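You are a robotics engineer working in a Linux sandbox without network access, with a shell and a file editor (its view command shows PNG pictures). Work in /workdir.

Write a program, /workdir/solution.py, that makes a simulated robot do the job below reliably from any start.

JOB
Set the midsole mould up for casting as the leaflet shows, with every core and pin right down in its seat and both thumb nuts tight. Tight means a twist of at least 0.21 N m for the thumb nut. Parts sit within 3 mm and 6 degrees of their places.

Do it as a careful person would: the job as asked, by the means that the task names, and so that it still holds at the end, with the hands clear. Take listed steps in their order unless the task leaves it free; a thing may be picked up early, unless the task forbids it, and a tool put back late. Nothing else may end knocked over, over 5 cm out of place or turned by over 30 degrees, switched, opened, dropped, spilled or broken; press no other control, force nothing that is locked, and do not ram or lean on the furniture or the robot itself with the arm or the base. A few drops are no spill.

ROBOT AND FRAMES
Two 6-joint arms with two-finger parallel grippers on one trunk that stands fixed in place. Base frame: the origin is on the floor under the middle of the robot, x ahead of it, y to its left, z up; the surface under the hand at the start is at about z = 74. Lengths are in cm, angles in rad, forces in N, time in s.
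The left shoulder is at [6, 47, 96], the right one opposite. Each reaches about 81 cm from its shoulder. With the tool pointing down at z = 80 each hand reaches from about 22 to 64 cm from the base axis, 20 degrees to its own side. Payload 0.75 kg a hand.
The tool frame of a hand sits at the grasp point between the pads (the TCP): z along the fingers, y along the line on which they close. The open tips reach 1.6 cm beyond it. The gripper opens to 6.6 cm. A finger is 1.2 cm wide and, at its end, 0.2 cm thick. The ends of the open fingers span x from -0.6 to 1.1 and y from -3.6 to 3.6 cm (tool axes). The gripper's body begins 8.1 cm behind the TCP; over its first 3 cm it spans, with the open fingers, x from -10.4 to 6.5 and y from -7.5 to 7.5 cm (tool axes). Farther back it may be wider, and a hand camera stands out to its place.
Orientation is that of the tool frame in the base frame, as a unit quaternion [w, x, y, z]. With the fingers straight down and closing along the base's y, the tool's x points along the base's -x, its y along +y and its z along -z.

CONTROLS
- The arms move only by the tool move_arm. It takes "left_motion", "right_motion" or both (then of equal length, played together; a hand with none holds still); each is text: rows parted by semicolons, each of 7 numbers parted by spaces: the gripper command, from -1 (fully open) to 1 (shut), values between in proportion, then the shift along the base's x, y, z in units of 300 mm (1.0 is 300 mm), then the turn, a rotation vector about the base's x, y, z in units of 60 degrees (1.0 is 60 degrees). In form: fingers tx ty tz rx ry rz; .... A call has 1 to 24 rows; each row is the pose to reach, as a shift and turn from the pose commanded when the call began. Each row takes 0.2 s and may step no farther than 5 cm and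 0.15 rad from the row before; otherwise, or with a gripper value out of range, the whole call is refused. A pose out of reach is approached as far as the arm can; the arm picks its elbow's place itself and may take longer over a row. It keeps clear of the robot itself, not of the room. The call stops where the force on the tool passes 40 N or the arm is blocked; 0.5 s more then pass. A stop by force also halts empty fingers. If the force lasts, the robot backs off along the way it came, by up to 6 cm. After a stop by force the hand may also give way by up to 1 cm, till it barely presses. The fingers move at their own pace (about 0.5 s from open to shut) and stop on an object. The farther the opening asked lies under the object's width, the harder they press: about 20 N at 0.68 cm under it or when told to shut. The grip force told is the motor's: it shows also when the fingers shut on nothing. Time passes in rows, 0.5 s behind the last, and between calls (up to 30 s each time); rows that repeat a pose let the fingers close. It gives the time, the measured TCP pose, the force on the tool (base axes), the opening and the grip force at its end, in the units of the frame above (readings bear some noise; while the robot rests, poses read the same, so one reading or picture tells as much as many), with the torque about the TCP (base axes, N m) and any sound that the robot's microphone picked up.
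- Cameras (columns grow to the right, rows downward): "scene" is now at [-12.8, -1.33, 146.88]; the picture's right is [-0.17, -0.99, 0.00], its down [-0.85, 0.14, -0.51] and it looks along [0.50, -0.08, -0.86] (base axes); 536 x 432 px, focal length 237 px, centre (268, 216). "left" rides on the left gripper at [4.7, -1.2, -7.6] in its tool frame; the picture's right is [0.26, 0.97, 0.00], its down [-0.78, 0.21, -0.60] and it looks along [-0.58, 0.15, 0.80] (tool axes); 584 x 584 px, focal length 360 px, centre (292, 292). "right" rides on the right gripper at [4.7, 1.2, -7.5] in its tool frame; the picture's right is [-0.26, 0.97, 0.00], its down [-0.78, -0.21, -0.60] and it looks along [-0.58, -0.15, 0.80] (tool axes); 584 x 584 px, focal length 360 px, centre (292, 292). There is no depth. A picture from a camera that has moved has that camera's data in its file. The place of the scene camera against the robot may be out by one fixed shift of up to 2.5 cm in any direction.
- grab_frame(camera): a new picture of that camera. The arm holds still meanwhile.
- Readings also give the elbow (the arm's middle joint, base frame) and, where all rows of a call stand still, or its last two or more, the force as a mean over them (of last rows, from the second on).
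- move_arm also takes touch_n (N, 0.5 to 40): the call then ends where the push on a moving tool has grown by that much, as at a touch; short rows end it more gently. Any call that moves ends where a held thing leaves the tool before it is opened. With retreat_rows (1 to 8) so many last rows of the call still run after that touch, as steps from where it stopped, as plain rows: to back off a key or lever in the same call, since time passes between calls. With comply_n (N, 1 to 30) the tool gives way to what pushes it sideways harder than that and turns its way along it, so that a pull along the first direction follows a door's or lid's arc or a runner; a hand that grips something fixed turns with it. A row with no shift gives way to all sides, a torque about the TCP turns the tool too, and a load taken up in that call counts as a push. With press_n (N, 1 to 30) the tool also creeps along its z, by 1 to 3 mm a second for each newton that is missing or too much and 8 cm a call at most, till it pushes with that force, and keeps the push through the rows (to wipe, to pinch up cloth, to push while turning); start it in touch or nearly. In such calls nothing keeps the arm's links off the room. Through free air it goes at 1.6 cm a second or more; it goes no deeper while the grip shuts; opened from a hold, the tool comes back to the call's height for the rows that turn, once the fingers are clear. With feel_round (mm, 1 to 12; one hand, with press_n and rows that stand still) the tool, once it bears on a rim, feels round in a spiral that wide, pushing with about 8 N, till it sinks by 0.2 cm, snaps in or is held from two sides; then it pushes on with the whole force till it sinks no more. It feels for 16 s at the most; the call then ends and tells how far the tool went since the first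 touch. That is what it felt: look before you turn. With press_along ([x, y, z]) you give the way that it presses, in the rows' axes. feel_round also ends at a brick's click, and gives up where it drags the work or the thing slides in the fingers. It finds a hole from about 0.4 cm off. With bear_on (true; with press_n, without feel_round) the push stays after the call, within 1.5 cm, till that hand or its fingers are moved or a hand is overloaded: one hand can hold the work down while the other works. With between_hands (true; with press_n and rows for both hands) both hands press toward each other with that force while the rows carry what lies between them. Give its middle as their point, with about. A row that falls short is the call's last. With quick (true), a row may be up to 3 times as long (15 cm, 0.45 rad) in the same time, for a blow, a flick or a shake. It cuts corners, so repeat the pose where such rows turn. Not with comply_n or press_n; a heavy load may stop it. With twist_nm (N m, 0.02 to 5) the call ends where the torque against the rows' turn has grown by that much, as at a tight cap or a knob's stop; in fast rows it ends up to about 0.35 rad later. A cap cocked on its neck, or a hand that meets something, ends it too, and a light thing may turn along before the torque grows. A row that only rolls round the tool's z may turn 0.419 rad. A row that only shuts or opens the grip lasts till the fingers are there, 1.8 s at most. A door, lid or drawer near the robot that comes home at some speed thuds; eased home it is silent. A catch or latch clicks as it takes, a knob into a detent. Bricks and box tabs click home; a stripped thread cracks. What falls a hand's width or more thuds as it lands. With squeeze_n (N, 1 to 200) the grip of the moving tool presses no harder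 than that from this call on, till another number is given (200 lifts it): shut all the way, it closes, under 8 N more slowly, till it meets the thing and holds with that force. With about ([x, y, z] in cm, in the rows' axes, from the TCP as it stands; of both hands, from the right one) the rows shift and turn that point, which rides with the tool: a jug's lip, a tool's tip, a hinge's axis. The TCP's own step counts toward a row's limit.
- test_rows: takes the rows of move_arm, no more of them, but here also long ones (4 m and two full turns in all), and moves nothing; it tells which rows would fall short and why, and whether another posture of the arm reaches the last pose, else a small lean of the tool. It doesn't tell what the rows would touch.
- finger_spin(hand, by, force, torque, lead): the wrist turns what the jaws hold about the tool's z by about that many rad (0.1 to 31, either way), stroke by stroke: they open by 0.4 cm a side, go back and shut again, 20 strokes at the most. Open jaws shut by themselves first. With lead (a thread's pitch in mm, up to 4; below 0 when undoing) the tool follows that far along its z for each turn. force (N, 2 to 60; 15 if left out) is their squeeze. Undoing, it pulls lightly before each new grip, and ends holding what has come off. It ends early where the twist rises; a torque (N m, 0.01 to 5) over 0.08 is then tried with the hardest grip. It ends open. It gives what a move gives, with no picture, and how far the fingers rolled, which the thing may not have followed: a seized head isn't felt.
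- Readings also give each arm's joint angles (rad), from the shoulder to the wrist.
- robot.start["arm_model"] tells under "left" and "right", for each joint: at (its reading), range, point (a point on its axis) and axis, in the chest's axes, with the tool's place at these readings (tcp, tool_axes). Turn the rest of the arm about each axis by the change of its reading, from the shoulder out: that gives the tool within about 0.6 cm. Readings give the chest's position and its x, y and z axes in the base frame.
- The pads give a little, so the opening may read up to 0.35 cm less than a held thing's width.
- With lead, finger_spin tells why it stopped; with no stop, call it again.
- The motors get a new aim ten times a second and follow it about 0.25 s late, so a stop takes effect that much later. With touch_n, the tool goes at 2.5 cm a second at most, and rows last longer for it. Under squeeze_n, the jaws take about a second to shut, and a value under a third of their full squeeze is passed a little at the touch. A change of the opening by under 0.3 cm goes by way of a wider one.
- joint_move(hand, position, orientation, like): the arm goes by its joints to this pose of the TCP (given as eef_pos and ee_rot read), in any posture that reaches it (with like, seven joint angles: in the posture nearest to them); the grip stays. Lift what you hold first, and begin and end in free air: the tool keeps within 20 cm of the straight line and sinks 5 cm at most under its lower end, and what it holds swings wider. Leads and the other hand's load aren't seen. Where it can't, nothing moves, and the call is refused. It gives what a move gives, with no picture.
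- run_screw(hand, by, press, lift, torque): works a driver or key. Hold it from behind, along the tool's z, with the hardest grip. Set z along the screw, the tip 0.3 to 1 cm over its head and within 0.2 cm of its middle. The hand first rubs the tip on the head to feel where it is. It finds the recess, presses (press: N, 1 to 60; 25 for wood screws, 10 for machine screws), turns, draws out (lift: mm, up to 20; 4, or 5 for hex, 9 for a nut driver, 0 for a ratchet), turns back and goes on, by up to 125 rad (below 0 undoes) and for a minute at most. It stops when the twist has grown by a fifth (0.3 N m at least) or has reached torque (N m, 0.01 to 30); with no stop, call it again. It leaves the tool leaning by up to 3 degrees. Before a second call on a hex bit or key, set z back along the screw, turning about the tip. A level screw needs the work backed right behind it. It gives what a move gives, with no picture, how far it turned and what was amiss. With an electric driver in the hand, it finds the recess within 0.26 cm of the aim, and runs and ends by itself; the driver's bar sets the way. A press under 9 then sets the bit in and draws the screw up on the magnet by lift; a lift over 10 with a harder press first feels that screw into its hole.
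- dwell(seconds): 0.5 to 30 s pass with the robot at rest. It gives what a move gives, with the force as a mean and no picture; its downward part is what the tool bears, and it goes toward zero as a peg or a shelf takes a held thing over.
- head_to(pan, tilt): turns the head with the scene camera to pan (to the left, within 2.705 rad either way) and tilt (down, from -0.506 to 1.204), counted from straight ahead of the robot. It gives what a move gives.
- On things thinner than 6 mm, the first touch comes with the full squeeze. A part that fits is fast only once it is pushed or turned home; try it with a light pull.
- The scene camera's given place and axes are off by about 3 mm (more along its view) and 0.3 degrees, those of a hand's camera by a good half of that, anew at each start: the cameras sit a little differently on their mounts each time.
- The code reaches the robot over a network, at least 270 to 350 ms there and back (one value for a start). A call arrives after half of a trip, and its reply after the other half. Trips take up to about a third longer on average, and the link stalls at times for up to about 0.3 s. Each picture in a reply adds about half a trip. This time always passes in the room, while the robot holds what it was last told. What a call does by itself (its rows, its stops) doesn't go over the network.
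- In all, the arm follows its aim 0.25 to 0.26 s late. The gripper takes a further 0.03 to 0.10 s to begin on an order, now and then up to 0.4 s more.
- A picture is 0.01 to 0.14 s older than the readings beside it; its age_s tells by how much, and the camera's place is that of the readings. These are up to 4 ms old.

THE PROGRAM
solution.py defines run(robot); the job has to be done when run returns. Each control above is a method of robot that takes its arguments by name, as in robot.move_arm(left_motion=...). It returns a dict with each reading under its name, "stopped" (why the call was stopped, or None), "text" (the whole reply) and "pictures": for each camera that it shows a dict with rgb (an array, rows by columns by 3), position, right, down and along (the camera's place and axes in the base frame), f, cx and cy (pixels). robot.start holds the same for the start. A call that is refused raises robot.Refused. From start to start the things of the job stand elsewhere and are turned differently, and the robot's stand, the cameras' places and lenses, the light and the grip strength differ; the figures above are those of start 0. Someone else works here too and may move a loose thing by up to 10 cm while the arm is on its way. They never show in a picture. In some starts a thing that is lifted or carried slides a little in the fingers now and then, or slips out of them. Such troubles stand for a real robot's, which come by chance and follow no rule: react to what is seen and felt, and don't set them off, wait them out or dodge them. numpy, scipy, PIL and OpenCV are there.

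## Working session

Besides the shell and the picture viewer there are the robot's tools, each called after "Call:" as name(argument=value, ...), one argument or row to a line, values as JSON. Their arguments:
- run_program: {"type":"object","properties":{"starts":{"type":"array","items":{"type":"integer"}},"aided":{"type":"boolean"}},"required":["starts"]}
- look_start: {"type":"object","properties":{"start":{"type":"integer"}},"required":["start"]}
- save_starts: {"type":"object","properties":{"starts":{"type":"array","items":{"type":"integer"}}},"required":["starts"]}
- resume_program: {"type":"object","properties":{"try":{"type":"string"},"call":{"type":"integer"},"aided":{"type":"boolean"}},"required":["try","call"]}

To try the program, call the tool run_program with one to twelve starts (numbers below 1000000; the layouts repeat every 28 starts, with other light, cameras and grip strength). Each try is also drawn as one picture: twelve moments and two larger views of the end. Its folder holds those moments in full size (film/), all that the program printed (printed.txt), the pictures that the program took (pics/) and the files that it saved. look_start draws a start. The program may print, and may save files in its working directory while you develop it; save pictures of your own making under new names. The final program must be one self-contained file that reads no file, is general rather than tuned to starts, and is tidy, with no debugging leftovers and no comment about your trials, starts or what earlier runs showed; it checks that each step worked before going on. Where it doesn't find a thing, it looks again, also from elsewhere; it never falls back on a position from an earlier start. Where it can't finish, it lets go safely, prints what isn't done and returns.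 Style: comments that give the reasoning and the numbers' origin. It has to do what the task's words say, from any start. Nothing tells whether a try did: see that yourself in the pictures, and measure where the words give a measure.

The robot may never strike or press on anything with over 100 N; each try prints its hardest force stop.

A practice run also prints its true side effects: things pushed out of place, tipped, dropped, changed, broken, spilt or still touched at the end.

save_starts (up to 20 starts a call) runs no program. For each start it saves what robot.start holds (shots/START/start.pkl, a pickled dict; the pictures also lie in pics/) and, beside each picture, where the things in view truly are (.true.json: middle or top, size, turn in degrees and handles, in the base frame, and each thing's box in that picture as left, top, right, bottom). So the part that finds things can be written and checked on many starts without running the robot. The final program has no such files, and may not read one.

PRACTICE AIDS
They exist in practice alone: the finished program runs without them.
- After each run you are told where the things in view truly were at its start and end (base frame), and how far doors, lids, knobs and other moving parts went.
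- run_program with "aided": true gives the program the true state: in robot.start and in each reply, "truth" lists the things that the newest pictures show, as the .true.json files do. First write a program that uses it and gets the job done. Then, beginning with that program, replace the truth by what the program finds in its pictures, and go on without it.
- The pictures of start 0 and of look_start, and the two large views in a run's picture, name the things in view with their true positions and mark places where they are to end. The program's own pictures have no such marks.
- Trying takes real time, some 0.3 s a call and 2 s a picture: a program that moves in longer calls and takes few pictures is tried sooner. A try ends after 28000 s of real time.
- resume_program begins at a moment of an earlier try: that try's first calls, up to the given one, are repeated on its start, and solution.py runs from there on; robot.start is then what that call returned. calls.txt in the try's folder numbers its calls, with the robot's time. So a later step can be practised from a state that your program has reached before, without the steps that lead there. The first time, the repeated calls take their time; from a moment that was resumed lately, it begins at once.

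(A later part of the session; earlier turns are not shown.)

```bash
cd /workdir; cat src/70_hands.py
```

```text
# ---------------------------------------------------------------- handling

class Hands:
    """What the two hands can do at the bench. One works at a time; the other waits by its shoulder."""

    def __init__(self, robot):
        self.robot, self.bench = robot, Bench()
        self.arms = [Arm(robot, "right"), Arm(robot, "left")]
        self.landmark = mould_edges         # the plate's edges take over once it is on
        self.seen = np.eye(4)               # how the mould was off its known pose in the last picture

    # ---- getting about

    def go(self, T):
        arm, path = self.arm, plan_way(self.bench, self.arm, T)
        arm.parked = False
        arm.follow(path, 2)
        arm.check_load()
        if np.abs(arm.q - path[-1]).max() > 0.15:
            raise Setback(f"the {arm.side} arm didn't get where it was sent")

    def park(self, arm):
        """Beside the bench, the hand hides nothing from the head and is out of the other's way."""
        if not arm.parked:
            shoulder = arm.chain.shoulder
            T = pose(shoulder + (21, -3 * np.sign(shoulder[1]), 3), tool_axes(0))
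            arm.follow(arm.arc(arm.tool, T, 3.5) if self.bench.rack is None else plan_way(self.bench, arm, T), 2)
            arm.parked = True

    def use(self, arm):
        for other in self.arms:
            if other is not arm:
                self.park(other)
        self.arm = arm
        if not arm.calibrated:
            self.calibrate()

    def views_of(self, point, distance, ways):
        """Pictures of a point, one for each slant and side that a hand can get to, by the hand that does so best."""
        for slant, side in ways:
            choices = [(*viewpoint(self.bench, arm, point, distance, slant, side), arm) for arm in self.arms]
            _, T, arm = min(choices, key=lambda choice: choice[0] + 1.5 * (choice[2] is not self.arm))
            if T is not None and not arm.calibrated:
                self.use(arm)
                yield from self.views_of(point, distance, [(slant, side)])
            elif T is not None:
                self.use(arm)
                arm.opening = arm.FULL_WIDTH
                try:
                    self.go(T)
                except Setback:
                    continue
                yield self.sight()

    # ---- seeing

    def overview(self, pan=-0.15, tilt=0.8):
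        for arm in self.arms:
            self.park(arm)
        self.robot.head_to(pan=pan, tilt=tilt)
        return View(self.robot.grab_frame(camera="scene")["pictures"]["scene"])

    def calibrate(self):
        """Three pictures of the mould, in unlike postures, tell the joints' errors."""
        arm, bench = self.arm, self.bench
        inward, good = -np.sign(arm.chain.shoulder[1]), 0
        arm.opening = arm.FULL_WIDTH
        for distance, slant, side in ((26, 0.7, 0.0), (18, 0.9, 0.6), (18, 1.1, -0.6), (22, 0.5, -0.3), (22, 1.0, 0.3)):
            # The plate's handle may hide the mould's middle.
            aims = (viewpoint(bench, arm, apply(bench.mould, (x, 0, 0)), distance, slant, side * inward)
                    for x in (0, 6, -6))
            T = next((T for _, T in aims if T is not None), None)
            if T is None:
                continue
            self.go(T)
            view = arm.look()
            if not arm.mounted:
                arm.measure_mount(view)
            view.blocked_by(self.clutter())
            # From the head, the mould's two ends are hard to tell apart.
            unsure = not good and not any(other.calibrated for other in self.arms)
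            poses = [bench.mould, bench.mould @ upright((0, 0, 0), np.pi)][:1 + unsure]
            fit, T = max(((view.find(self.landmark, T, arm.doubt(view, T), 0.03 if good else 0.14), T) for T in poses),
                         key=lambda pair: pair[0].count)
            if fit.share > 0.55 and fit.count > 60:
                bench.mould, good = T, good + 1
                arm.learn(view, fit, T)
            if good >= 3 and arm.mounted:
                arm.calibrated = True
                return
        raise Setback(f"the {arm.side} camera can't make out the mould")

    def clutter(self):
        """The parts that may hide the edges of the mould and the rack."""
        covered = self.landmark is not mould_edges
        return [hull for part in self.bench.parts if not (part.kind is PLATE and covered) for hull in part.hulls]

    def anchor(self, view, shape, T, loose=np.zeros((6, 6))):
        """Finds a thing that is bolted down in a picture, and learns from it where the hand is."""
        cov = self.arm.doubt(view, T) + loose
        fit = view.fit(shape, T, cov)
        if fit.in_sight > 45 and fit.share < 0.7:
            # Farther off, a long edge may lock onto its neighbour, so such a fit has to be clearly better.
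            wide = view.find(shape, T, 4 * cov, 0.06)
            fit = wide if wide.share > max(fit.share + 0.15, 0.62) else fit
        if fit.share < 0.55 or fit.count < 25:
            return None
        self.arm.learn(view, fit, T, loose)
        return fit.T

    def sight(self):
        """A picture from the hand, with its pose trued by the mould or the rack, and the part in the fingers found."""
        arm, bench = self.arm, self.bench
        view = arm.look()
        if arm.load is not None:
            arm.load.T = arm.tool @ arm.held
        view.blocked_by(self.clutter())
        T = self.anchor(view, self.landmark, bench.mould)
        self.seen = np.eye(4) if T is None else T @ inv(bench.mould)
        if T is None and apart(view.camera, bench.rack) < 35 and bench.rack_known:
            T = self.anchor(view, rack_edges, bench.rack, spread(0.15, 0.15, 0.03, 0.001, 0.001, 0.003))
            if T is not None:
                bench.move_rack(levelled(T, bench.rack[2, 3]))
        if arm.load is not None:
            self.see_load(view)
        return view

    def see_rack(self):
        bench = self.bench
        for view in self.views_of(bench.rack[:3, 3], 22, [(0.8, 0.0), (0.6, 0.6), (1.0, -0.6)]):
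            view.blocked_by([])
            loose = spread(1, 1, 0.03, 0.001, 0.001, 0.03)
            fit = view.find(rack_edges, bench.rack, self.arm.doubt(view, bench.rack) + loose, 0.1)
            if fit.share > 0.55 and fit.count > 40:
                self.arm.learn(view, fit, bench.rack, loose)
                bench.move_rack(levelled(fit.T, bench.rack[2, 3]))
                bench.rack_known = True
                bench.notice(view)
                return
        raise Setback("the rack can't be made out")

    def see_load(self, view):
        arm, kind = self.arm, self.arm.load.kind
        view.blocked_by([solid for solid in self.bench.solids(arm.load, MOULD_PIECES) if solid.radius > 5])
        tool = view.camera @ inv(arm.mount)
        fit, slid = view.in_fingers(kind, tool, arm.gripped)
        if fit.share < 0.35:
            raise Setback(f"the {kind.name} doesn't show in the fingers")
        arm.held, arm.load.T = inv(tool) @ fit.T, fit.T
        if slid:
            arm.gripped = arm.held

    # ---- taking and leaving

    def make_sure(self, view, part, fitted):
        """Goes on only if a loose part has been fitted where it was, and its colour shows there too. Bare steel is
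        easily overlooked, so such a part is kept in mind for another look."""
        if not fitted and part.kind is GUIDE:
            part.doubt()
        elif not fitted:
            self.bench.parts.remove(part)
        self.bench.notice(view)
        if not fitted or part not in self.bench.parts:
            raise Lost(part.middle, f"the {part.kind.name} isn't where it was")

    def take(self, move):
        self.use(move.arm)
        arm, bench, part, kind = self.arm, self.bench, move.part, move.part.kind
        part.T = part.T @ move.take_turn
        planned = part.T
        rise = apply(part.T, kind.body.points)[:, 2].max() + 1.5 - apply(part.T @ move.grip, TIP)[2]
        arm.opening = move.take_opening
        self.go(raised(part.T @ move.grip, rise))
        for _ in range(3):
            view = self.sight()
            self.make_sure(view, part, bench.measure(view, part, arm.doubt(view, part.T), 0.8 if part.racked else 1.2))
            aim = part.T @ move.grip
            if (apart(part.T, planned) > 1.0 or
                    clearance(arm, aim, hand_dots(arm, arm.opening), bench.solids(part), move.level) < 0):
                part.yaw_doubt = 0.3
                raise Setback(f"the {kind.name} calls for another grip")
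            miss = untwist(inv(raised(aim, rise)) @ arm.tool)
            if np.linalg.norm(miss[:3]) < 1.0 and np.linalg.norm(miss[3:]) < 0.04:
                break
            arm.slide(raised(aim, rise))
        tip = apply(aim, TIP)
        arm.shift(TIP, tip + UP * (rise - 0.4), tip)
        arm.settle(TIP, tip, 0.1, 3)
        there = np.linalg.norm(apply(arm.tool, TIP) - tip) < 0.45
        if there:
            arm.grip(0)
        # The pads give by about 0.15; the nut's flats and corners differ by 0.2.
        if not there or not -0.45 < arm.width - move.width < 0.2:
            part.missed.append(aim)
            part.doubt()
            self.let_go(part, move.take_opening)
            raise Setback(f"the fingers didn't close on the {kind.name}")
        if kind is ARCH and arm.width < ARCH.width - 0.165:
            # On its side it looks much the same, but is 0.1 narrower. On its flat faces the pads give by only 0.115.
            middle = pose(kind.body.middle)
            part.T = part.T @ middle @ pose(rotation=rotm((np.pi / 2, 0, 0))) @ inv(middle)
            self.let_go(part, move.take_opening)
            raise Setback("the arch core lies on its side")
        held = inv(arm.tool) @ part.T
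        held[1, 3] -= (apply(held, kind.body.middle) - apply(inv(move.grip), kind.body.middle))[1]
        arm.load, arm.held, arm.gripped, arm.load_width = part, held, held, arm.width
        lift = max(2.0, bench.level_under(part.middle, part) + 1.5 - apply(part.T, kind.dots)[:, 2].min())
        part.loose = part.racked = False
        if arm.overloaded:
            way = plan_drag(bench, arm, part, part.T, arm.tool)
            if way is None:
                raise Setback("the cover plate lies too far out to be lifted")
            arm.follow(arm.line(arm.tool, pose(way) @ arm.tool, 0.7), 2)
        # The plate's weight bends the arm down by about 1 cm.
        arm.shift(TIP, apply(arm.tool, TIP) + UP * (lift + (kind is PLATE)))
        arm.check_load()
        self.sight()

    def let_go(self, part=None, opening=None):
        """Opens the fingers and lifts them clear of the part that they were on."""
        arm = self.arm
        if arm.load is not None:
            part, arm.load = arm.load, None
            part.T, part.loose, part.yaw_doubt = arm.tool @ arm.held, True, 0.1
        top = apply(arm.tool, TIP)[2] + 1.0 if part is None else apply(part.T, part.kind.points)[:, 2].max()
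        arm.grip(opening or arm.opening or min(arm.width + SPARE, arm.FULL_WIDTH))
        arm.shift(TIP, np.r_[apply(arm.tool, TIP)[:2], max(top + 1.8, apply(arm.tool, TIP)[2])])

    def hover(self, goal, offset):
        """Turns the part in the hand true, at an offset from its goal. Gives the goal as the last picture shows it."""
        arm = self.arm
        for _ in range(4):
            self.sight()
            target = self.seen @ goal
            turn = rotv(target[:3, :3].T @ arm.load.T[:3, :3])
            if not arm.load.kind.period:
                target = target @ upright((0, 0, 0), turn[2])
                turn[2] = 0
            if np.linalg.norm(turn) < (0.012 if arm.load.kind is PLATE else 0.025):
                break
            arm.slide(pose(offset) @ target @ inv(arm.held))
        return target

    def lay(self, goal, opening=None):
        arm, part = self.arm, self.arm.load
        self.go(raised(goal, 1.8) @ inv(arm.held))
        self.hover(goal, 1.8 * UP)
        arm.shift(arm.held[:3, 3], goal[:3, 3] - 0.35 * UP, step=0.25, bear=True)
        self.let_go(part, opening)
        part.T = pose((*part.T[:2, 3], goal[2, 3]), goal[:3, :3])

    def sink(self, target, depth):
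        """Feels the part in the hand down into a seat so deep, and tells whether it got there. The joints push with
        about 1 N for each mm that the command lies too deep, and 8 N upset a part in the fingers, so it goes by
        short steps. Where it is held up, it circles more and more widely.

        The guide pins let the plate turn by a degree or two, which is enough for it to land on a stud, so it is
        also wobbled. It mostly can't be lifted for another try, and is felt for the longer."""
        arm, foot, plate = self.arm, self.arm.held[:3, 3], self.arm.load.kind is PLATE
        left, stalls, size = depth, 0, 0
        goals = [target + UP * depth, target + UP * (depth - 0.1) - 0.15 * arm.give(foot)]
        while stalls < (17 if plate else 5):
            arm.shift(foot, *goals, step=0.2, wobble=0.015 * size * plate, bear=True)
            before, left = left, apply(arm.tool, foot)[2] - target[2]
            if left < 0.1 or (left < min(0.3, depth / 2) and stalls):
                return True
            stalls = 0 if left < before - 0.12 else stalls + 1
            left, size = min(left, before), stalls and (stalls - 1) % 4 + 1
            goals = [target + UP * (left - 0.25) - 0.2 * arm.give(foot)]
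            if stalls:
                middle = target + UP * left - 0.3 * arm.give(foot)
                angles = 2 * stalls + np.arange(0, 7, 0.6)
                goals = [middle + 0.07 * size * heading(angle) for angle in angles] + [middle]
        return False

    def insert(self, goal, depth):
        """Lowers the part in the hand into a seat so deep. If it doesn't go in, it is lifted and looked at again."""
        arm, kind = self.arm, self.arm.load.kind
        # An overloaded arm can mend a miss only outward, so the plate comes in a little short.
        short = 0.5 * (kind is PLATE) * heading(arm.bearing(goal[:3, 3]))
        self.go(pose(UP * (depth + 1.5) - short) @ goal @ inv(arm.held))
        # A picture tells the held part's distance only to about 2 %, so after two misses the aim allows for that.
        for beyond in (0.0, 0.0, 0.2, -0.2, 0.0):
            target = self.hover(goal, UP * (depth + 1.2) - short / 2)[:3, 3]
            target = target + beyond * unit((arm.tool @ arm.mount)[:3, 2] * (1, 1, 0))
            foot, above = arm.held[:3, 3], target + UP * (depth + 0.45)
            arm.shift(foot, above)
            arm.settle(foot, above, kind.play / 2, 4, 0.25)
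            if self.sink(target, depth):
                return
            if arm.overloaded:
                break
            arm.shift(foot, target + UP * (depth + 1.0))
            arm.check_load()
        raise Setback(f"the {kind.name} doesn't go in")

    def rack_up(self):
        """Stands a pin in a free hole of the rack, where it can't roll or topple, if its hold allows that."""
        bench, part = self.bench, self.arm.load
        for kind, place in RACK_PLACES:
            T, depth = bench.rack @ pose(place), -place[2]
            if kind is part.kind and all(apart(T, other.T) > 1.5 for other in bench.parts if other is not part):
                goal, opening = plan_turn(bench, self.arm, T, depth + 1.4)
                if goal is not None:
                    self.insert(goal, depth)
                    self.let_go(part, opening)
                    part.T, part.racked = bench.rack @ pose(place), True
                    return

    def lay_aside(self):
        self.lay(plan_aside(self.bench, self.arm))

    def lift(self):
        self.arm.shift(TIP, apply(self.arm.tool, TIP) + 2.5 * UP)

    def lower(self):
        """Goes down until the part in the hand bears on something."""
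        arm, height = self.arm, np.inf
        while apply(arm.tool, TIP)[2] < height - 0.15:
            height = apply(arm.tool, TIP)[2]
            arm.shift(TIP, apply(arm.tool, TIP) - 0.6 * UP, bear=True)
```

```bash
cd /workdir; cat dev/w1.py; ls /tmp/state | head -30; ls runs | tail -12; ls runs/041_start525* ; cat runs/041_start525*/printed.txt | head -40; sed -n 1,140p src/50_bench.py
```

```text
exec(open('/workdir/dev/lib.py').read())
def pic(n):
    f='/workdir/runs/041_start525/pics/%d_right'%n; return View(dict(json.load(open(f+'.json')),rgb=cv2.imread(f+'.png')[...,::-1]))
for n in (796,798,800,265,267):
    v=pic(n); px=max((p for p in v.patches(v.hue('brass'),300) if v.on_level(p[0],75.1)[0]>56 and v.on_level(p[0],75.1)[0]<66),key=lambda p:p[1])[0]
    c=v.on_level(px,75.1); best=None
    for kind,T in Bench.rested(v,'brass',px,BENCH):
        if kind is not BUSH: continue
        f=v.fit(kind.edges,T,resting(T,apply(T,kind.body.middle),0.5,0.5,0.1,0.3))
        if best is None or f.score>best.score: best=f
    print(n,c,apply(best.T,BUSH.body.middle),'axis',best.T[:3,2],round(best.share,2))
027_start12_808.pkl
027_start12_989.pkl
027_start20_664.pkl
027_start26_209.pkl
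027_start26_211.pkl
027_start26_213.pkl
027_start26_217.pkl
027_start26_219.pkl
027_start26_221.pkl
027_start26_240.pkl
027_start26_259.pkl
027_start26_261.pkl
027_start26_39.pkl
027_start27_765.pkl
027_start8_1008.pkl
027_start8_331.pkl
027_start8_928.pkl
027_start8_975.pkl
040_start309
040_start502
040_start517
040_start523
041_start524
041_start525
041_start526
041_start527
041_start528
041_start529
041_start530
041_start531
calls.txt
film
film.png
pics
printed.txt
solution.py
the sprue bush can't be gripped where it lies
the sprue bush can't be gripped where it lies
the sprue bush can't be gripped where it lies
the sprue bush can't be gripped where it lies
the sprue bush can't be gripped where it lies
the sprue bush can't be gripped where it lies
the sprue bush can't be gripped where it lies
the sprue bush can't be gripped where it lies
the sprue bush can't be gripped where it lies
the sprue bush can't be gripped where it lies
the sprue bush can't be gripped where it lies
the sprue bush can't be gripped where it lies
the sprue bush can't be gripped where it lies
the sprue bush can't be gripped where it lies
the sprue bush can't be gripped where it lies
the sprue bush can't be gripped where it lies
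Gave up: the sprue bush couldn't be seated
Not done: sprue bush


# ---------------------------------------------------------------- what is where

class Part:
    def __init__(self, kind, T, vague=False, racked=False):
        self.kind, self.T, self.racked = kind, T, racked
        self.vague = vague          # not yet made out from near by
        self.loose = True           # neither in a hand nor in its seat
        self.yaw_doubt = 0.3
        self.looks = 0              # how often it was looked at in vain
        self.missed = []            # the tool's poses in which it couldn't be taken

    @property
    def middle(self):
        return apply(self.T, self.kind.body.middle)

    @property
    def doubtful(self):
        """A patch of colour on top of the mould is mostly a reflection."""
        return self.kind in LUMPS.values() and self.T[2, 3] > BENCH + 1

    def doubt(self):
        """Has the part made out anew before it is handled."""
        self.loose, self.vague, self.looks = True, True, 1

    @property
    def hulls(self):
        return [hull.at(self.T) for hull in self.kind.hulls]


def resting(T, centre, shift, height, lean, yaw):
    """A covariance for a shape at T from doubts along and about the bench's axes through a centre."""
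    A = adjoint(inv(T) @ pose(centre))
    return A @ spread(shift, shift, height, lean, lean, yaw) @ A.T


def scattered(T, reach, step, yaws=(0.0,)):
    offsets = np.arange(-reach, reach + 1e-6, step)
    return [pose((x, y, 0)) @ pose(T[:3, 3], rotm(UP * yaw) @ T[:3, :3])
            for x in offsets for y in offsets for yaw in yaws]


def levelled(T, height):
    return upright((*T[:2, 3], height), yaw_of(T))


class Bench:
    """All that is known of the things on the bench."""

    def __init__(self):
        self.mould = self.rack = self.leaflet = self.top = None
        self.rack_known = False     # from near by
        self.parts = []

    def solids(self, without=None, block=(MOULD_BLOCK,)):
        return ([solid.at(self.mould) for solid in [*block, MOULD_BASE, *STUD_SOLIDS]] +
                [RACK_BLOCK.at(self.rack), RACK_TABS.at(self.rack), LEAFLET_WEDGE.at(self.leaflet)] +
                [hull for part in self.parts if part is not without and not part.doubtful for hull in part.hulls])

    def screens(self, part):
        """What may hide a part. Bodies that it would stand in are left out, but for those with holes for it."""
        return [solid for solid in self.solids(part, MOULD_PIECES) if solid.radius > 5 or solid.gap(part.middle) > 0.7]

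    def surfaces(self, without=None, block=(MOULD_BLOCK,)):
        """The bodies that are wide enough for a part to lie on."""
        return [solid for solid in self.solids(without, block) if 5 < solid.radius < 20]

    def level_under(self, point, without=None):
        tops = [(solid.points[:, 2].max(), solid) for solid in self.surfaces(without)]
        level = max([BENCH] + [top for top, solid in tops if solid.gap(np.r_[point[:2], top - 0.1]) < 0])
        x, y, _ = apply(inv(self.mould), point)
        if level < self.mould[2, 3] + 0.1 and cv2.pointPolygonTest(CAVITY_OUTLINE, (x, y), False) > 0:
            return self.mould[2, 3] + FLOOR
        return level

    def bears(self, points):
        """Whether the bench's top lies under all these points."""
        cells = np.round((np.atleast_2d(points)[:, :2] - View.GRID[0, 0]) / 0.4).astype(int)
        return (cells >= 0).all() and (cells < self.top.shape[::-1]).all() and self.top[cells[:, 1], cells[:, 0]].all()

    # ---- from the head's camera

    @staticmethod
    def locate(view, shape, level, height, taken):
        """The places where a large flat thing seems to lie, other than those taken; the likeliest first."""
        fits = []
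        for T in view.search(shape, level, height):
            for start in (T, T @ upright((0, 0, 0), np.pi)):
                if all(apart(start, other) > 9 for other in taken):
                    fits.append(view.fit(shape, start, spread(1, 1, 0.3, 0.005, 0.005, 0.06), rounds=((3, 0.8),) * 3))
        return sorted((fit for fit in fits if fit.share > 0.35), key=lambda fit: -fit.score)

    def lay_out(self, view, wrong):
        """Finds the mould, the bench's outline, the leaflet and the rack; tells whether mould and rack were there.
        The mould isn't looked for at the places known to be wrong."""
        moulds = self.locate(view, mould_edges, 0, BENCH + MOULD_HEIGHT, wrong)
        plates = self.locate(view, PLATE.edges, PLATE_THICKNESS, BENCH, [])
        if not moulds:
            return False

        def with_plate(mould):
            """Mould and plate look alike from afar, so they are given out together."""
            return mould.score + max([0] + [plate.score for plate in plates if apart(plate.T, mould.T) > 9])

        self.mould = levelled(max(moulds, key=with_plate).T, BENCH + MOULD_HEIGHT)
        # The bench is the piece of its colour round the mould, with the holes filled that the things make in it.
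        # Its legs are darker.
        green = view.from_above(view.hue("bench").astype(np.uint8), BENCH) > 0
        light = view.from_above(view.blurred(0.9)[..., 1], BENCH)
        near = np.linalg.norm(View.GRID - self.mould[:2, 3], axis=-1) < 25
        if not (green & near).any():
            return False
        green &= light > 0.7 * np.median(light[green & near])
        _, pieces = cv2.connectedComponents(cv2.morphologyEx(green.astype(np.uint8), cv2.MORPH_OPEN, np.ones((7, 7))))
        piece = np.isin(pieces, pieces[near & (pieces > 0)]).astype(np.uint8)
        top = cv2.fillConvexPoly(np.zeros_like(piece), cv2.convexHull(cv2.findNonZero(piece)), 1)
        self.top = cv2.erode(top, np.ones((7, 7))) > 0
        # The leaflet faces the robot from behind the mould. Unseen, it is taken to stand as near as it could.
        behind = upright((self.mould[0, 3] + 8, self.mould[1, 3], BENCH), -np.pi / 2)
        poses = [T for T in scattered(behind, 24, 1.0, np.arange(-0.4, 0.41, 0.05)) if T[0, 3] >= behind[0, 3] - 1]
        fits = [view.fit(lambda eye: LEAFLET_EDGES, T, spread(1, 1, 0.5, 0.02, 0.005, 0.05), rounds=View.NARROW)
                for T in view.best_of(lambda eye: LEAFLET_EDGES, poses, 1.5, 5, 3.0)]
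        best = max(fits, key=lambda fit: fit.count)
        self.leaflet = levelled(best.T, BENCH) if best.share > 0.5 else behind
        return self.find_rack(view)

    def find_rack(self, view):
        """The black rack is told from the black hands by the crowd of red heads at one end of it."""
        height = BENCH + RACK_HEIGHT
        heads = [view.on_level(pixel, height + 0.9) for pixel, _ in view.patches(view.hue("red"), 2)]
        heads = np.array([head for head in heads if self.bears(head) and
                          np.isinf(LEAFLET_WEDGE.at(self.leaflet).hit(view.camera[:3, 3], head - view.camera[:3, 3]))])
        if len(heads) < 2:
            return False
        close = np.linalg.norm(heads - heads[:, None], axis=-1) < 9.5
        crowd = heads[close[close.sum(1).argmax()]].mean(0)
        among = pose(-np.mean([place for kind, place in RACK_PLACES if kind is PIN], axis=0) * (1, 1, 0))
        fits = []
        for yaw in np.arange(0, 6.28, np.pi / 4):
```

```bash
cd /workdir; cat src/40_arm.py
```

```text
# ---------------------------------------------------------------- the arms

class Chain:
    """An arm's joints: waist, shoulder, elbow, forearm roll, wrist pitch and wrist roll. Their signs are those
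    of the right arm; lengths come from the robot's own arm model."""

    USED = [0, 1, 3, 4, 5, 6]
    AXES = np.eye(3)[[2, 1, 1, 0, 1, 0]]
    TOOL_AXES = rotm((0, np.pi / 2, 0))

    def __init__(self, start, side):
        model = start["arm_model"][side]
        at, points, axes, limits = (np.array(model[key])[self.USED] for key in ("at", "point", "axis", "range"))
        self.shoulder = points[1] + start["chest position"]
        upper, fore, hand = points[2] - points[1], points[4] - points[2], np.array(model["tcp"]) - points[4]
        self.signs = np.sign([axes[0, 2], 1, 1, axes[3] @ fore, 1, axes[5] @ hand])
        self.low, self.high = np.sort(limits * self.signs[:, None], axis=1).T
        self.lengths = np.linalg.norm([upper, fore, hand], axis=1)
        # The upper arm is crooked forward, so this is also the elbow's reading when the arm is straight.
        self.crook = np.arctan2(np.cross(UP, upper) @ axes[1], upper[2]) - at[1]
        up, forward = self.lengths[0] * np.cos(self.crook), self.lengths[0] * np.sin(self.crook)
        self.links = np.array([(0, 0, 0), (forward, 0, up), (self.lengths[1], 0, 0), (0, 0, 0),
                               (self.lengths[2], 0, 0), (0, 0, 0)])

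    def walk(self, q):
        """The tool's pose, and each joint's place and axis."""
        R, place, places, axes = np.eye(3), self.shoulder, [], []
        for axis, link, angle in zip(self.AXES, self.links, q - [0, 0, np.pi / 2, 0, 0, 0]):
            places.append(place)
            axes.append(R @ axis)
            R = R @ rotm(axis * angle)
            place = place + R @ link
        return pose(place, R @ self.TOOL_AXES), np.array(places), np.array(axes)

    def forward(self, q):
        return self.walk(q)[0]

    def inverse(self, T):
        """The joints for one pose or many, with the elbow up and the wrist bent down; NaN beyond the arm's length."""
        upper, fore, hand = self.lengths
        x, y, z = np.moveaxis(T[..., :3, 3] - hand * T[..., :3, 2] - self.shoulder, -1, 0)
        cos_bend = (x * x + y * y + z * z - upper ** 2 - fore ** 2) / (2 * upper * fore)
        bend, waist = np.arccos(np.where(np.abs(cos_bend) <= 1, cos_bend, np.nan)), np.arctan2(y, x)
        lean = np.arctan2(np.hypot(x, y), z) - np.arctan2(fore * np.sin(bend), upper + fore * cos_bend)
        c, s, level, down = np.cos(waist), np.sin(waist), np.sin(lean + bend), -np.cos(lean + bend)
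        forearm = np.stack([c * level, s * level, -down, -s, c, 0 * c, c * down, s * down, level], -1)
        W = forearm.reshape(c.shape + (3, 3)) @ T[..., :3, :3] @ self.TOOL_AXES.T
        return np.stack([waist, lean - self.crook, bend + self.crook, np.arctan2(W[..., 1, 0], -W[..., 2, 0]),
                         np.arccos(np.clip(W[..., 0, 0], -1, 1)), np.arctan2(W[..., 0, 1], W[..., 0, 2])], -1)


class Arm:
    """One arm with its camera. Its joints read up to 3 degrees wrong, so it learns from pictures of the mould where
    its hand really is. All poses that it takes and gives are real ones."""

    # Friction lets each joint trail its command by SLACK in the direction it last moved; weight pulls it down by SAG.
    SLACK = np.array([3.0, 16.0, 7.0, 5.0, 5.0, 6.0]) / 1000
    SAG = np.array([0.0, 15.0, 5.0, 0.0, -10.0, 0.0]) / 1000
    # The wrist's small motors yield about seven times as far to a torque as the large ones.
    SOFTNESS = np.array([1.0, 1.0, 1.0, 7.0, 7.0, 7.0])
    # With the plate in the hand, the shoulder stalls where outreach() passes 134. It then only holds or sinks.
    LIFTING_REACH = 130.0
    FULL_WIDTH = 6.6

    def __init__(self, robot, side):
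        self.robot, self.side, self.chain = robot, side, Chain(robot.start, side)
        self.reading = robot.start
        self.opening = self.FULL_WIDTH
        self.trail = np.zeros(6)            # where each joint is in its slack, from -1 to 1
        self.excess = np.zeros(6)           # how far the command lies beyond that, when the hand bears on something
        self.q = self.read_joints()
        self.given_mount = inv(self.chain.forward(self.q)) @ View(robot.start["pictures"][side]).camera
        self.mount = self.given_mount
        self.mount_cov = spread(0.17, 0.17, 0.17, 0.003, 0.003, 0.003)
        self.body = np.vstack([solid.dots(1.5) for solid in body_solids(np.sign(self.mount[1, 3]))])
        self.errors = self.errors_cov = self.calibrated = None
        self.forget()
        self.mounted = self.parked = False
        self.load = self.load_width = None  # the part in the fingers
        self.gripped = self.held = None     # its pose in the tool's frame: as it was gripped, and as it was last seen

    # ---- where the hand is

    def forget(self):
        """The errors are six joint offsets, a twist of the camera, and a shift of the shoulder against the mould."""
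        self.errors, self.calibrated = np.zeros(15), False
        self.errors_cov = spread(*[0.04] * 6, *[0.2] * 3, *[0.004] * 3, 2.0, 2.0, 0.3)

    def read_joints(self):
        """Joint readings have three decimals; the tool's place is told more finely, so it trims them."""
        q = np.array(self.reading[self.side + "_joint angles"])[Chain.USED] * self.chain.signs
        T, places, axes = self.chain.walk(q)
        slope = np.cross(axes, T[:3, 3] - places).T
        miss = self.reading[self.side + "_eef_pos"] - T[:3, 3]
        return q + slope.T @ np.linalg.solve(slope @ slope.T + 100 * np.eye(3), miss)

    def camera_at(self, q):
        errors = self.errors
        return pose(errors[12:]) @ self.chain.forward(q + errors[:6]) @ self.given_mount @ twist(errors[6:12])

    def tool_at(self, q):
        return self.camera_at(q) @ inv(self.mount)

    def joints_for(self, T):
        errors = self.errors
        read = pose(-errors[12:]) @ T @ (self.mount @ inv(self.given_mount @ twist(errors[6:12])))
        return self.chain.inverse(read) - errors[:6]

    def strain(self, q):
        """How awkward postures are (infinite if they won't do). Near a straight elbow or wrist, small moves of the
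        tool take large ones of the joints and come out coarse."""
        elbow, roll, wrist, spin = np.moveaxis(q, -1, 0)[2:]
        room = np.minimum(q - self.chain.low, self.chain.high - q).min(-1)
        fine = (room > 0.05) & (elbow > 0.56) & (wrist > 0.25)
        strain = (np.maximum(1.0 - elbow, 0) ** 2 + np.maximum(0.6 - wrist, 0) ** 2) / 0.1
        strain += np.maximum(0.15 - room, 0) ** 2 / 0.005
        return np.where(fine, strain + 0.25 * roll ** 2 + 0.08 * spin ** 2, np.inf)

    def outreach(self, q):
        """How far the elbow, the wrist and the tool stand out from the shoulder, added up. With the plate, about
        as much weight hangs on each of the three."""
        (upper, fore, hand), (_, shoulder, elbow, roll, wrist, _) = self.chain.lengths, np.moveaxis(q, -1, 0)
        pitch = shoulder + elbow
        return (3 * upper * np.sin(shoulder + self.chain.crook) + 2 * fore * np.sin(pitch) +
                hand * (np.sin(pitch) * np.cos(wrist) + np.cos(pitch) * np.sin(wrist) * np.cos(roll)))

    @property
    def overloaded(self):
        return self.load is not None and self.load.kind is PLATE and self.outreach(self.q) > self.LIFTING_REACH + 2

    def lowered(self, T):
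        """T, or as far under it as it takes to get there without raising a shoulder that is overloaded."""
        while self.overloaded and self.joints_for(T)[1] < self.q[1] - 0.003:
            T = raised(T, -0.05)
        return T

    def give(self, point):
        """How a point on the hand gives way for each cm that it is pushed up: mostly outward, by about half."""
        _, places, axes = self.chain.walk(self.q)
        slope = np.cross(axes, apply(self.chain.forward(self.q), point) - places)
        motion = (self.SOFTNESS * slope[:, 2]) @ slope
        return motion / motion[2]

    @property
    def tool(self):
        return self.tool_at(self.q)

    @property
    def width(self):
        return self.reading[self.side + "_width"]

    @property
    def force(self):
        return np.array(self.reading[self.side + "_ft_force"])

    def bearing(self, point):
        return np.arctan2(point[1] - self.chain.shoulder[1], point[0] - self.chain.shoulder[0])

    def camera_slope(self, q):
        """How the errors move the camera, as twists in its own frame."""
        camera = self.camera_at(q)
        _, places, axes = self.chain.walk(q + self.errors[:6])
        back = camera[:3, :3].T
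        joints = np.vstack([back @ np.cross(axes, camera[:3, 3] - places - self.errors[12:]).T, back @ axes.T])
        return np.hstack([joints, np.eye(6), np.vstack([back, np.zeros((3, 3))])])

    # What the joint offsets leave unexplained: about 0.7 mm and 0.1 degrees.
    REST = spread(0.07, 0.07, 0.07, 0.002, 0.002, 0.002)

    def doubt(self, view, T):
        """The covariance that a thing at T seems to have in a view, because the hand's pose is unsure."""
        slope, A = self.camera_slope(view.q), adjoint(inv(T) @ view.camera)
        return A @ (slope @ self.errors_cov @ slope.T + self.REST) @ A.T

    def learn(self, view, fit, real, real_cov=np.zeros((6, 6))):
        """A Kalman step: a thing that is really at one pose showed at another. Moves the view and the fit along."""
        in_camera = inv(view.camera) @ fit.T
        A = adjoint(inv(in_camera))
        noise = np.linalg.inv(A.T @ fit.info @ A + 1e-2 * np.eye(6)) + self.REST
        noise += adjoint(in_camera) @ real_cov @ adjoint(in_camera).T
        before = self.errors
        for _ in range(3):
            slope = self.camera_slope(view.q)
            miss = untwist(inv(self.camera_at(view.q)) @ real @ inv(in_camera))
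            gain = self.errors_cov @ slope.T @ np.linalg.inv(slope @ self.errors_cov @ slope.T + noise)
            self.errors = before + gain @ (miss + slope @ (self.errors - before))
        self.errors_cov = (np.eye(15) - gain @ slope) @ self.errors_cov
        view.camera = self.camera_at(view.q)
        fit.T = view.camera @ in_camera

    def look(self):
        """A picture from the hand. Its camera data tell the joints' present readings."""
        view = View(self.robot.grab_frame(camera=self.side)["pictures"][self.side])
        _, places, axes = self.chain.walk(self.q)
        read = self.chain.forward(self.q) @ self.given_mount
        slope = np.vstack([np.cross(axes, read[:3, 3] - places).T, 20 * axes.T])
        miss = np.r_[view.camera[:3, 3] - read[:3, 3], 20 * rotv(view.camera[:3, :3] @ read[:3, :3].T)]
        self.note(self.q + np.linalg.solve(slope.T @ slope + np.eye(6), slope.T @ miss), np.zeros(6))
        view.q, view.camera = self.q, self.camera_at(self.q)
        view.hand = view.depth = view.depth_of([solid.at(self.tool) for solid in finger_solids(self.width)])
        return view

    def measure_mount(self, view):
        """Finds the open fingers in a picture, and so the camera's place on the hand. They are so near that 4 mm
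        shift them by 20 px."""
        hand, table = view.hand, finger_edges(self.width)
        view.depth = np.full_like(hand, 1e3)
        expected = view.camera @ inv(self.mount)
        A = adjoint(self.mount)
        fit = view.find(lambda eye: table, expected, A @ self.mount_cov @ A.T, 0.12)
        view.depth = hand
        if fit.share > 0.65:
            self.mount, self.mounted = inv(fit.T) @ view.camera, True

    # ---- moving

    def note(self, q, commanded):
        """Keeps track of the slack, from how far the joints were told to move and how far they did."""
        moved = q - self.q
        trail = np.clip(self.trail + (commanded - moved) / self.SLACK, -1, 1)
        self.trail = np.where((np.abs(moved) > 0.006) & (moved * commanded > 0), np.sign(moved), trail)
        self.q = q

    def command(self):
        """The joints that the arm is being told to hold, as near as they can be known."""
        return self.q - self.SAG + self.trail * self.SLACK

    def send(self, changes, hold=1, bear=False, **options):
        """Changes the commanded joints by each of these amounts in turn, and holds the last for some rows. With bear,
        the hand is expected to be held back; the next move then first takes back what the joints didn't follow."""
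        start = self.command()
        poses = [self.chain.forward(start + self.excess)]
        for change in list(changes) + [changes[-1]] * hold:
            previous, goal = poses[-1], self.chain.forward(start + change)
            step = untwist(inv(previous) @ goal)
            count = int(max(np.linalg.norm(step[:3]) / 4.8, np.linalg.norm(step[3:]) / 0.145)) + 1
            poses += [between(previous, goal, (k + 1) / count) for k in range(count)]
        for k in range(1, len(poses), 24):
            origin = poses[k - 1]
            rows = [np.r_[1 - 2 * self.opening / self.FULL_WIDTH, (T[:3, 3] - origin[:3, 3]) / 30,
                          rotv(T[:3, :3] @ origin[:3, :3].T) / (np.pi / 3)] for T in poses[k:k + 24]]
            text = "; ".join(" ".join(f"{value:.6f}" for value in row) for row in rows)
            self.reading = self.robot.move_arm(**{self.side + "_motion": text}, **options)
            if self.reading["stopped"]:
                break
        self.note(self.read_joints(), changes[-1])
        self.excess = start + changes[-1] - self.command() if bear else np.zeros(6)
        if self.reading["stopped"]:
            # After a stop the robot takes the measured pose for its command.
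            self.trail, self.excess = np.clip(self.SAG / self.SLACK, -1, 1), np.zeros(6)
            if "twist_nm" not in options:
                raise Setback(self.reading["stopped"])

    def follow(self, path, hold=1, **options):
        """Goes through a list of joint values. Each joint's command leads by its slack, so that it starts on time."""
        path = np.vstack([self.q, path])
        if np.isnan(path).any():
            raise Setback("the way leads out of reach")
        trails = [self.trail]
        for lead in np.clip(np.diff(path, axis=0) / 0.002, -1, 1):
            trails.append(trails[-1] + np.abs(lead) * (np.sign(lead) - trails[-1]))
        commands = path + np.array(trails) * self.SLACK
        self.send(commands[1:] - commands[0], hold, **options)
        if not self.reading["stopped"]:
            trail = np.where(np.ptp(path, axis=0) > 0.006, trails[-1], self.trail)
            self.excess += (self.trail - trail) * self.SLACK * options.get("bear", False)
            self.trail = trail

    def shift(self, point, *goals, step=0.5, wobble=0.0, **options):
        """Takes a point that rides with the tool straight to each goal in turn. The robot follows small turns only
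        to about half a degree, so these rows don't turn; they are found by playing the joints' slack through.
        With wobble, the tool also swings to and fro by that angle about the point's vertical."""
        start, q = self.command(), self.q
        origin, here = self.chain.forward(start), apply(self.tool, point)
        if not options.get("bear"):
            goals = [apply(self.lowered(pose(goal - here) @ self.tool), point) for goal in goals]
        marks = np.vstack([np.linspace(a, b, min(int(np.linalg.norm(b - a) / step) + 1, 9) + 1)[1:]
                           for a, b in zip([here, *goals], goals)])
        offset, aim, changes = np.zeros(3), start, []
        for mark in marks:
            reached = q
            for _ in range(25):
                miss = mark - apply(self.tool_at(reached), point)
                further = self.chain.inverse(pose(offset + 0.8 * miss) @ origin)
                if np.linalg.norm(miss) < 0.01 or np.isnan(further).any():
                    break
                offset, aim = offset + 0.8 * miss, further
                reached = np.clip(q, aim + self.SAG - self.SLACK, aim + self.SAG + self.SLACK)
            q = reached
            changes.append(aim - start)
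        swing = np.nan_to_num(self.joints_for(swung(self.tool, here, [wobble])) - self.q) if wobble else np.zeros(6)
        self.send(changes + np.sin(np.linspace(0, 5 * np.pi, len(changes)))[:, None] * swing, 2, **options)

    def settle(self, point, goal, tolerance, tries, leeway=0.15):
        """Corrects until the point is over the goal. The shoulder's friction allows less care in height. A joint that
        sticks can make a miss worse, so after so many tries it goes on only until the miss is within twice that.
        Friction alone reads up to about 15 N; with over 20 the hand has met something and doesn't push on."""
        for ease in [1] * tries + [2] * 3:
            miss = goal - apply(self.tool, point)
            there = np.linalg.norm(miss[:2]) < ease * tolerance and (abs(miss[2]) < ease * leeway or self.overloaded)
            if there or np.linalg.norm(self.force) > 20:
                break
            self.shift(point, goal - UP * np.clip(miss[2], -leeway / 2, leeway / 2))

    def line(self, start, end, step):
        """The joint values along a straight way."""
        x = untwist(inv(start) @ end)
        count = int(max(np.linalg.norm(x[:3]) / step, np.linalg.norm(x[3:]) / (0.04 * step))) + 1
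        return self.joints_for(np.array([between(start, end, (k + 1) / count) for k in range(count)]))

    def arc(self, start, end, step):
        """The joint values along a way on which all joints turn evenly, with the hand kept from dipping."""
        ends = self.joints_for(np.array([start, end]))
        if np.isnan(ends).any():
            return ends
        poses = [self.tool_at(q) for q in np.linspace(*ends, 9)]
        moves = np.array([untwist(inv(A) @ B) for A, B in zip(poses, poses[1:])])
        count = int(8 * max(np.linalg.norm(moves[:, :3], axis=1).max() / step,
                            np.linalg.norm(moves[:, 3:], axis=1).max() / (0.04 * step))) + 1
        # The first and last rows are shorter, so that what is carried isn't jerked.
        shares = np.r_[0.4, np.arange(1, count), count - 0.4, count] / count
        path = ends[0] + shares[:, None] * (ends[1] - ends[0])
        poses = np.array([self.tool_at(q) for q in path])
        poses[:, 2, 3] = start[2, 3] + shares * (end[2, 3] - start[2, 3])
        level = self.joints_for(poses)
        return np.where(np.isfinite(self.strain(level))[:, None], level, path)

    def slide(self, T, step=1.0):
        self.follow(self.line(self.tool, self.lowered(T), step), 2)

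    def grip(self, opening):
        self.opening = opening
        self.send([np.zeros(6)], 2)

    @property
    def slipped(self):
        return self.load is not None and self.width < self.load_width - 0.5

    def check_load(self):
        if self.slipped:
            raise Setback(f"the {self.load.kind.name} has slipped out")
```

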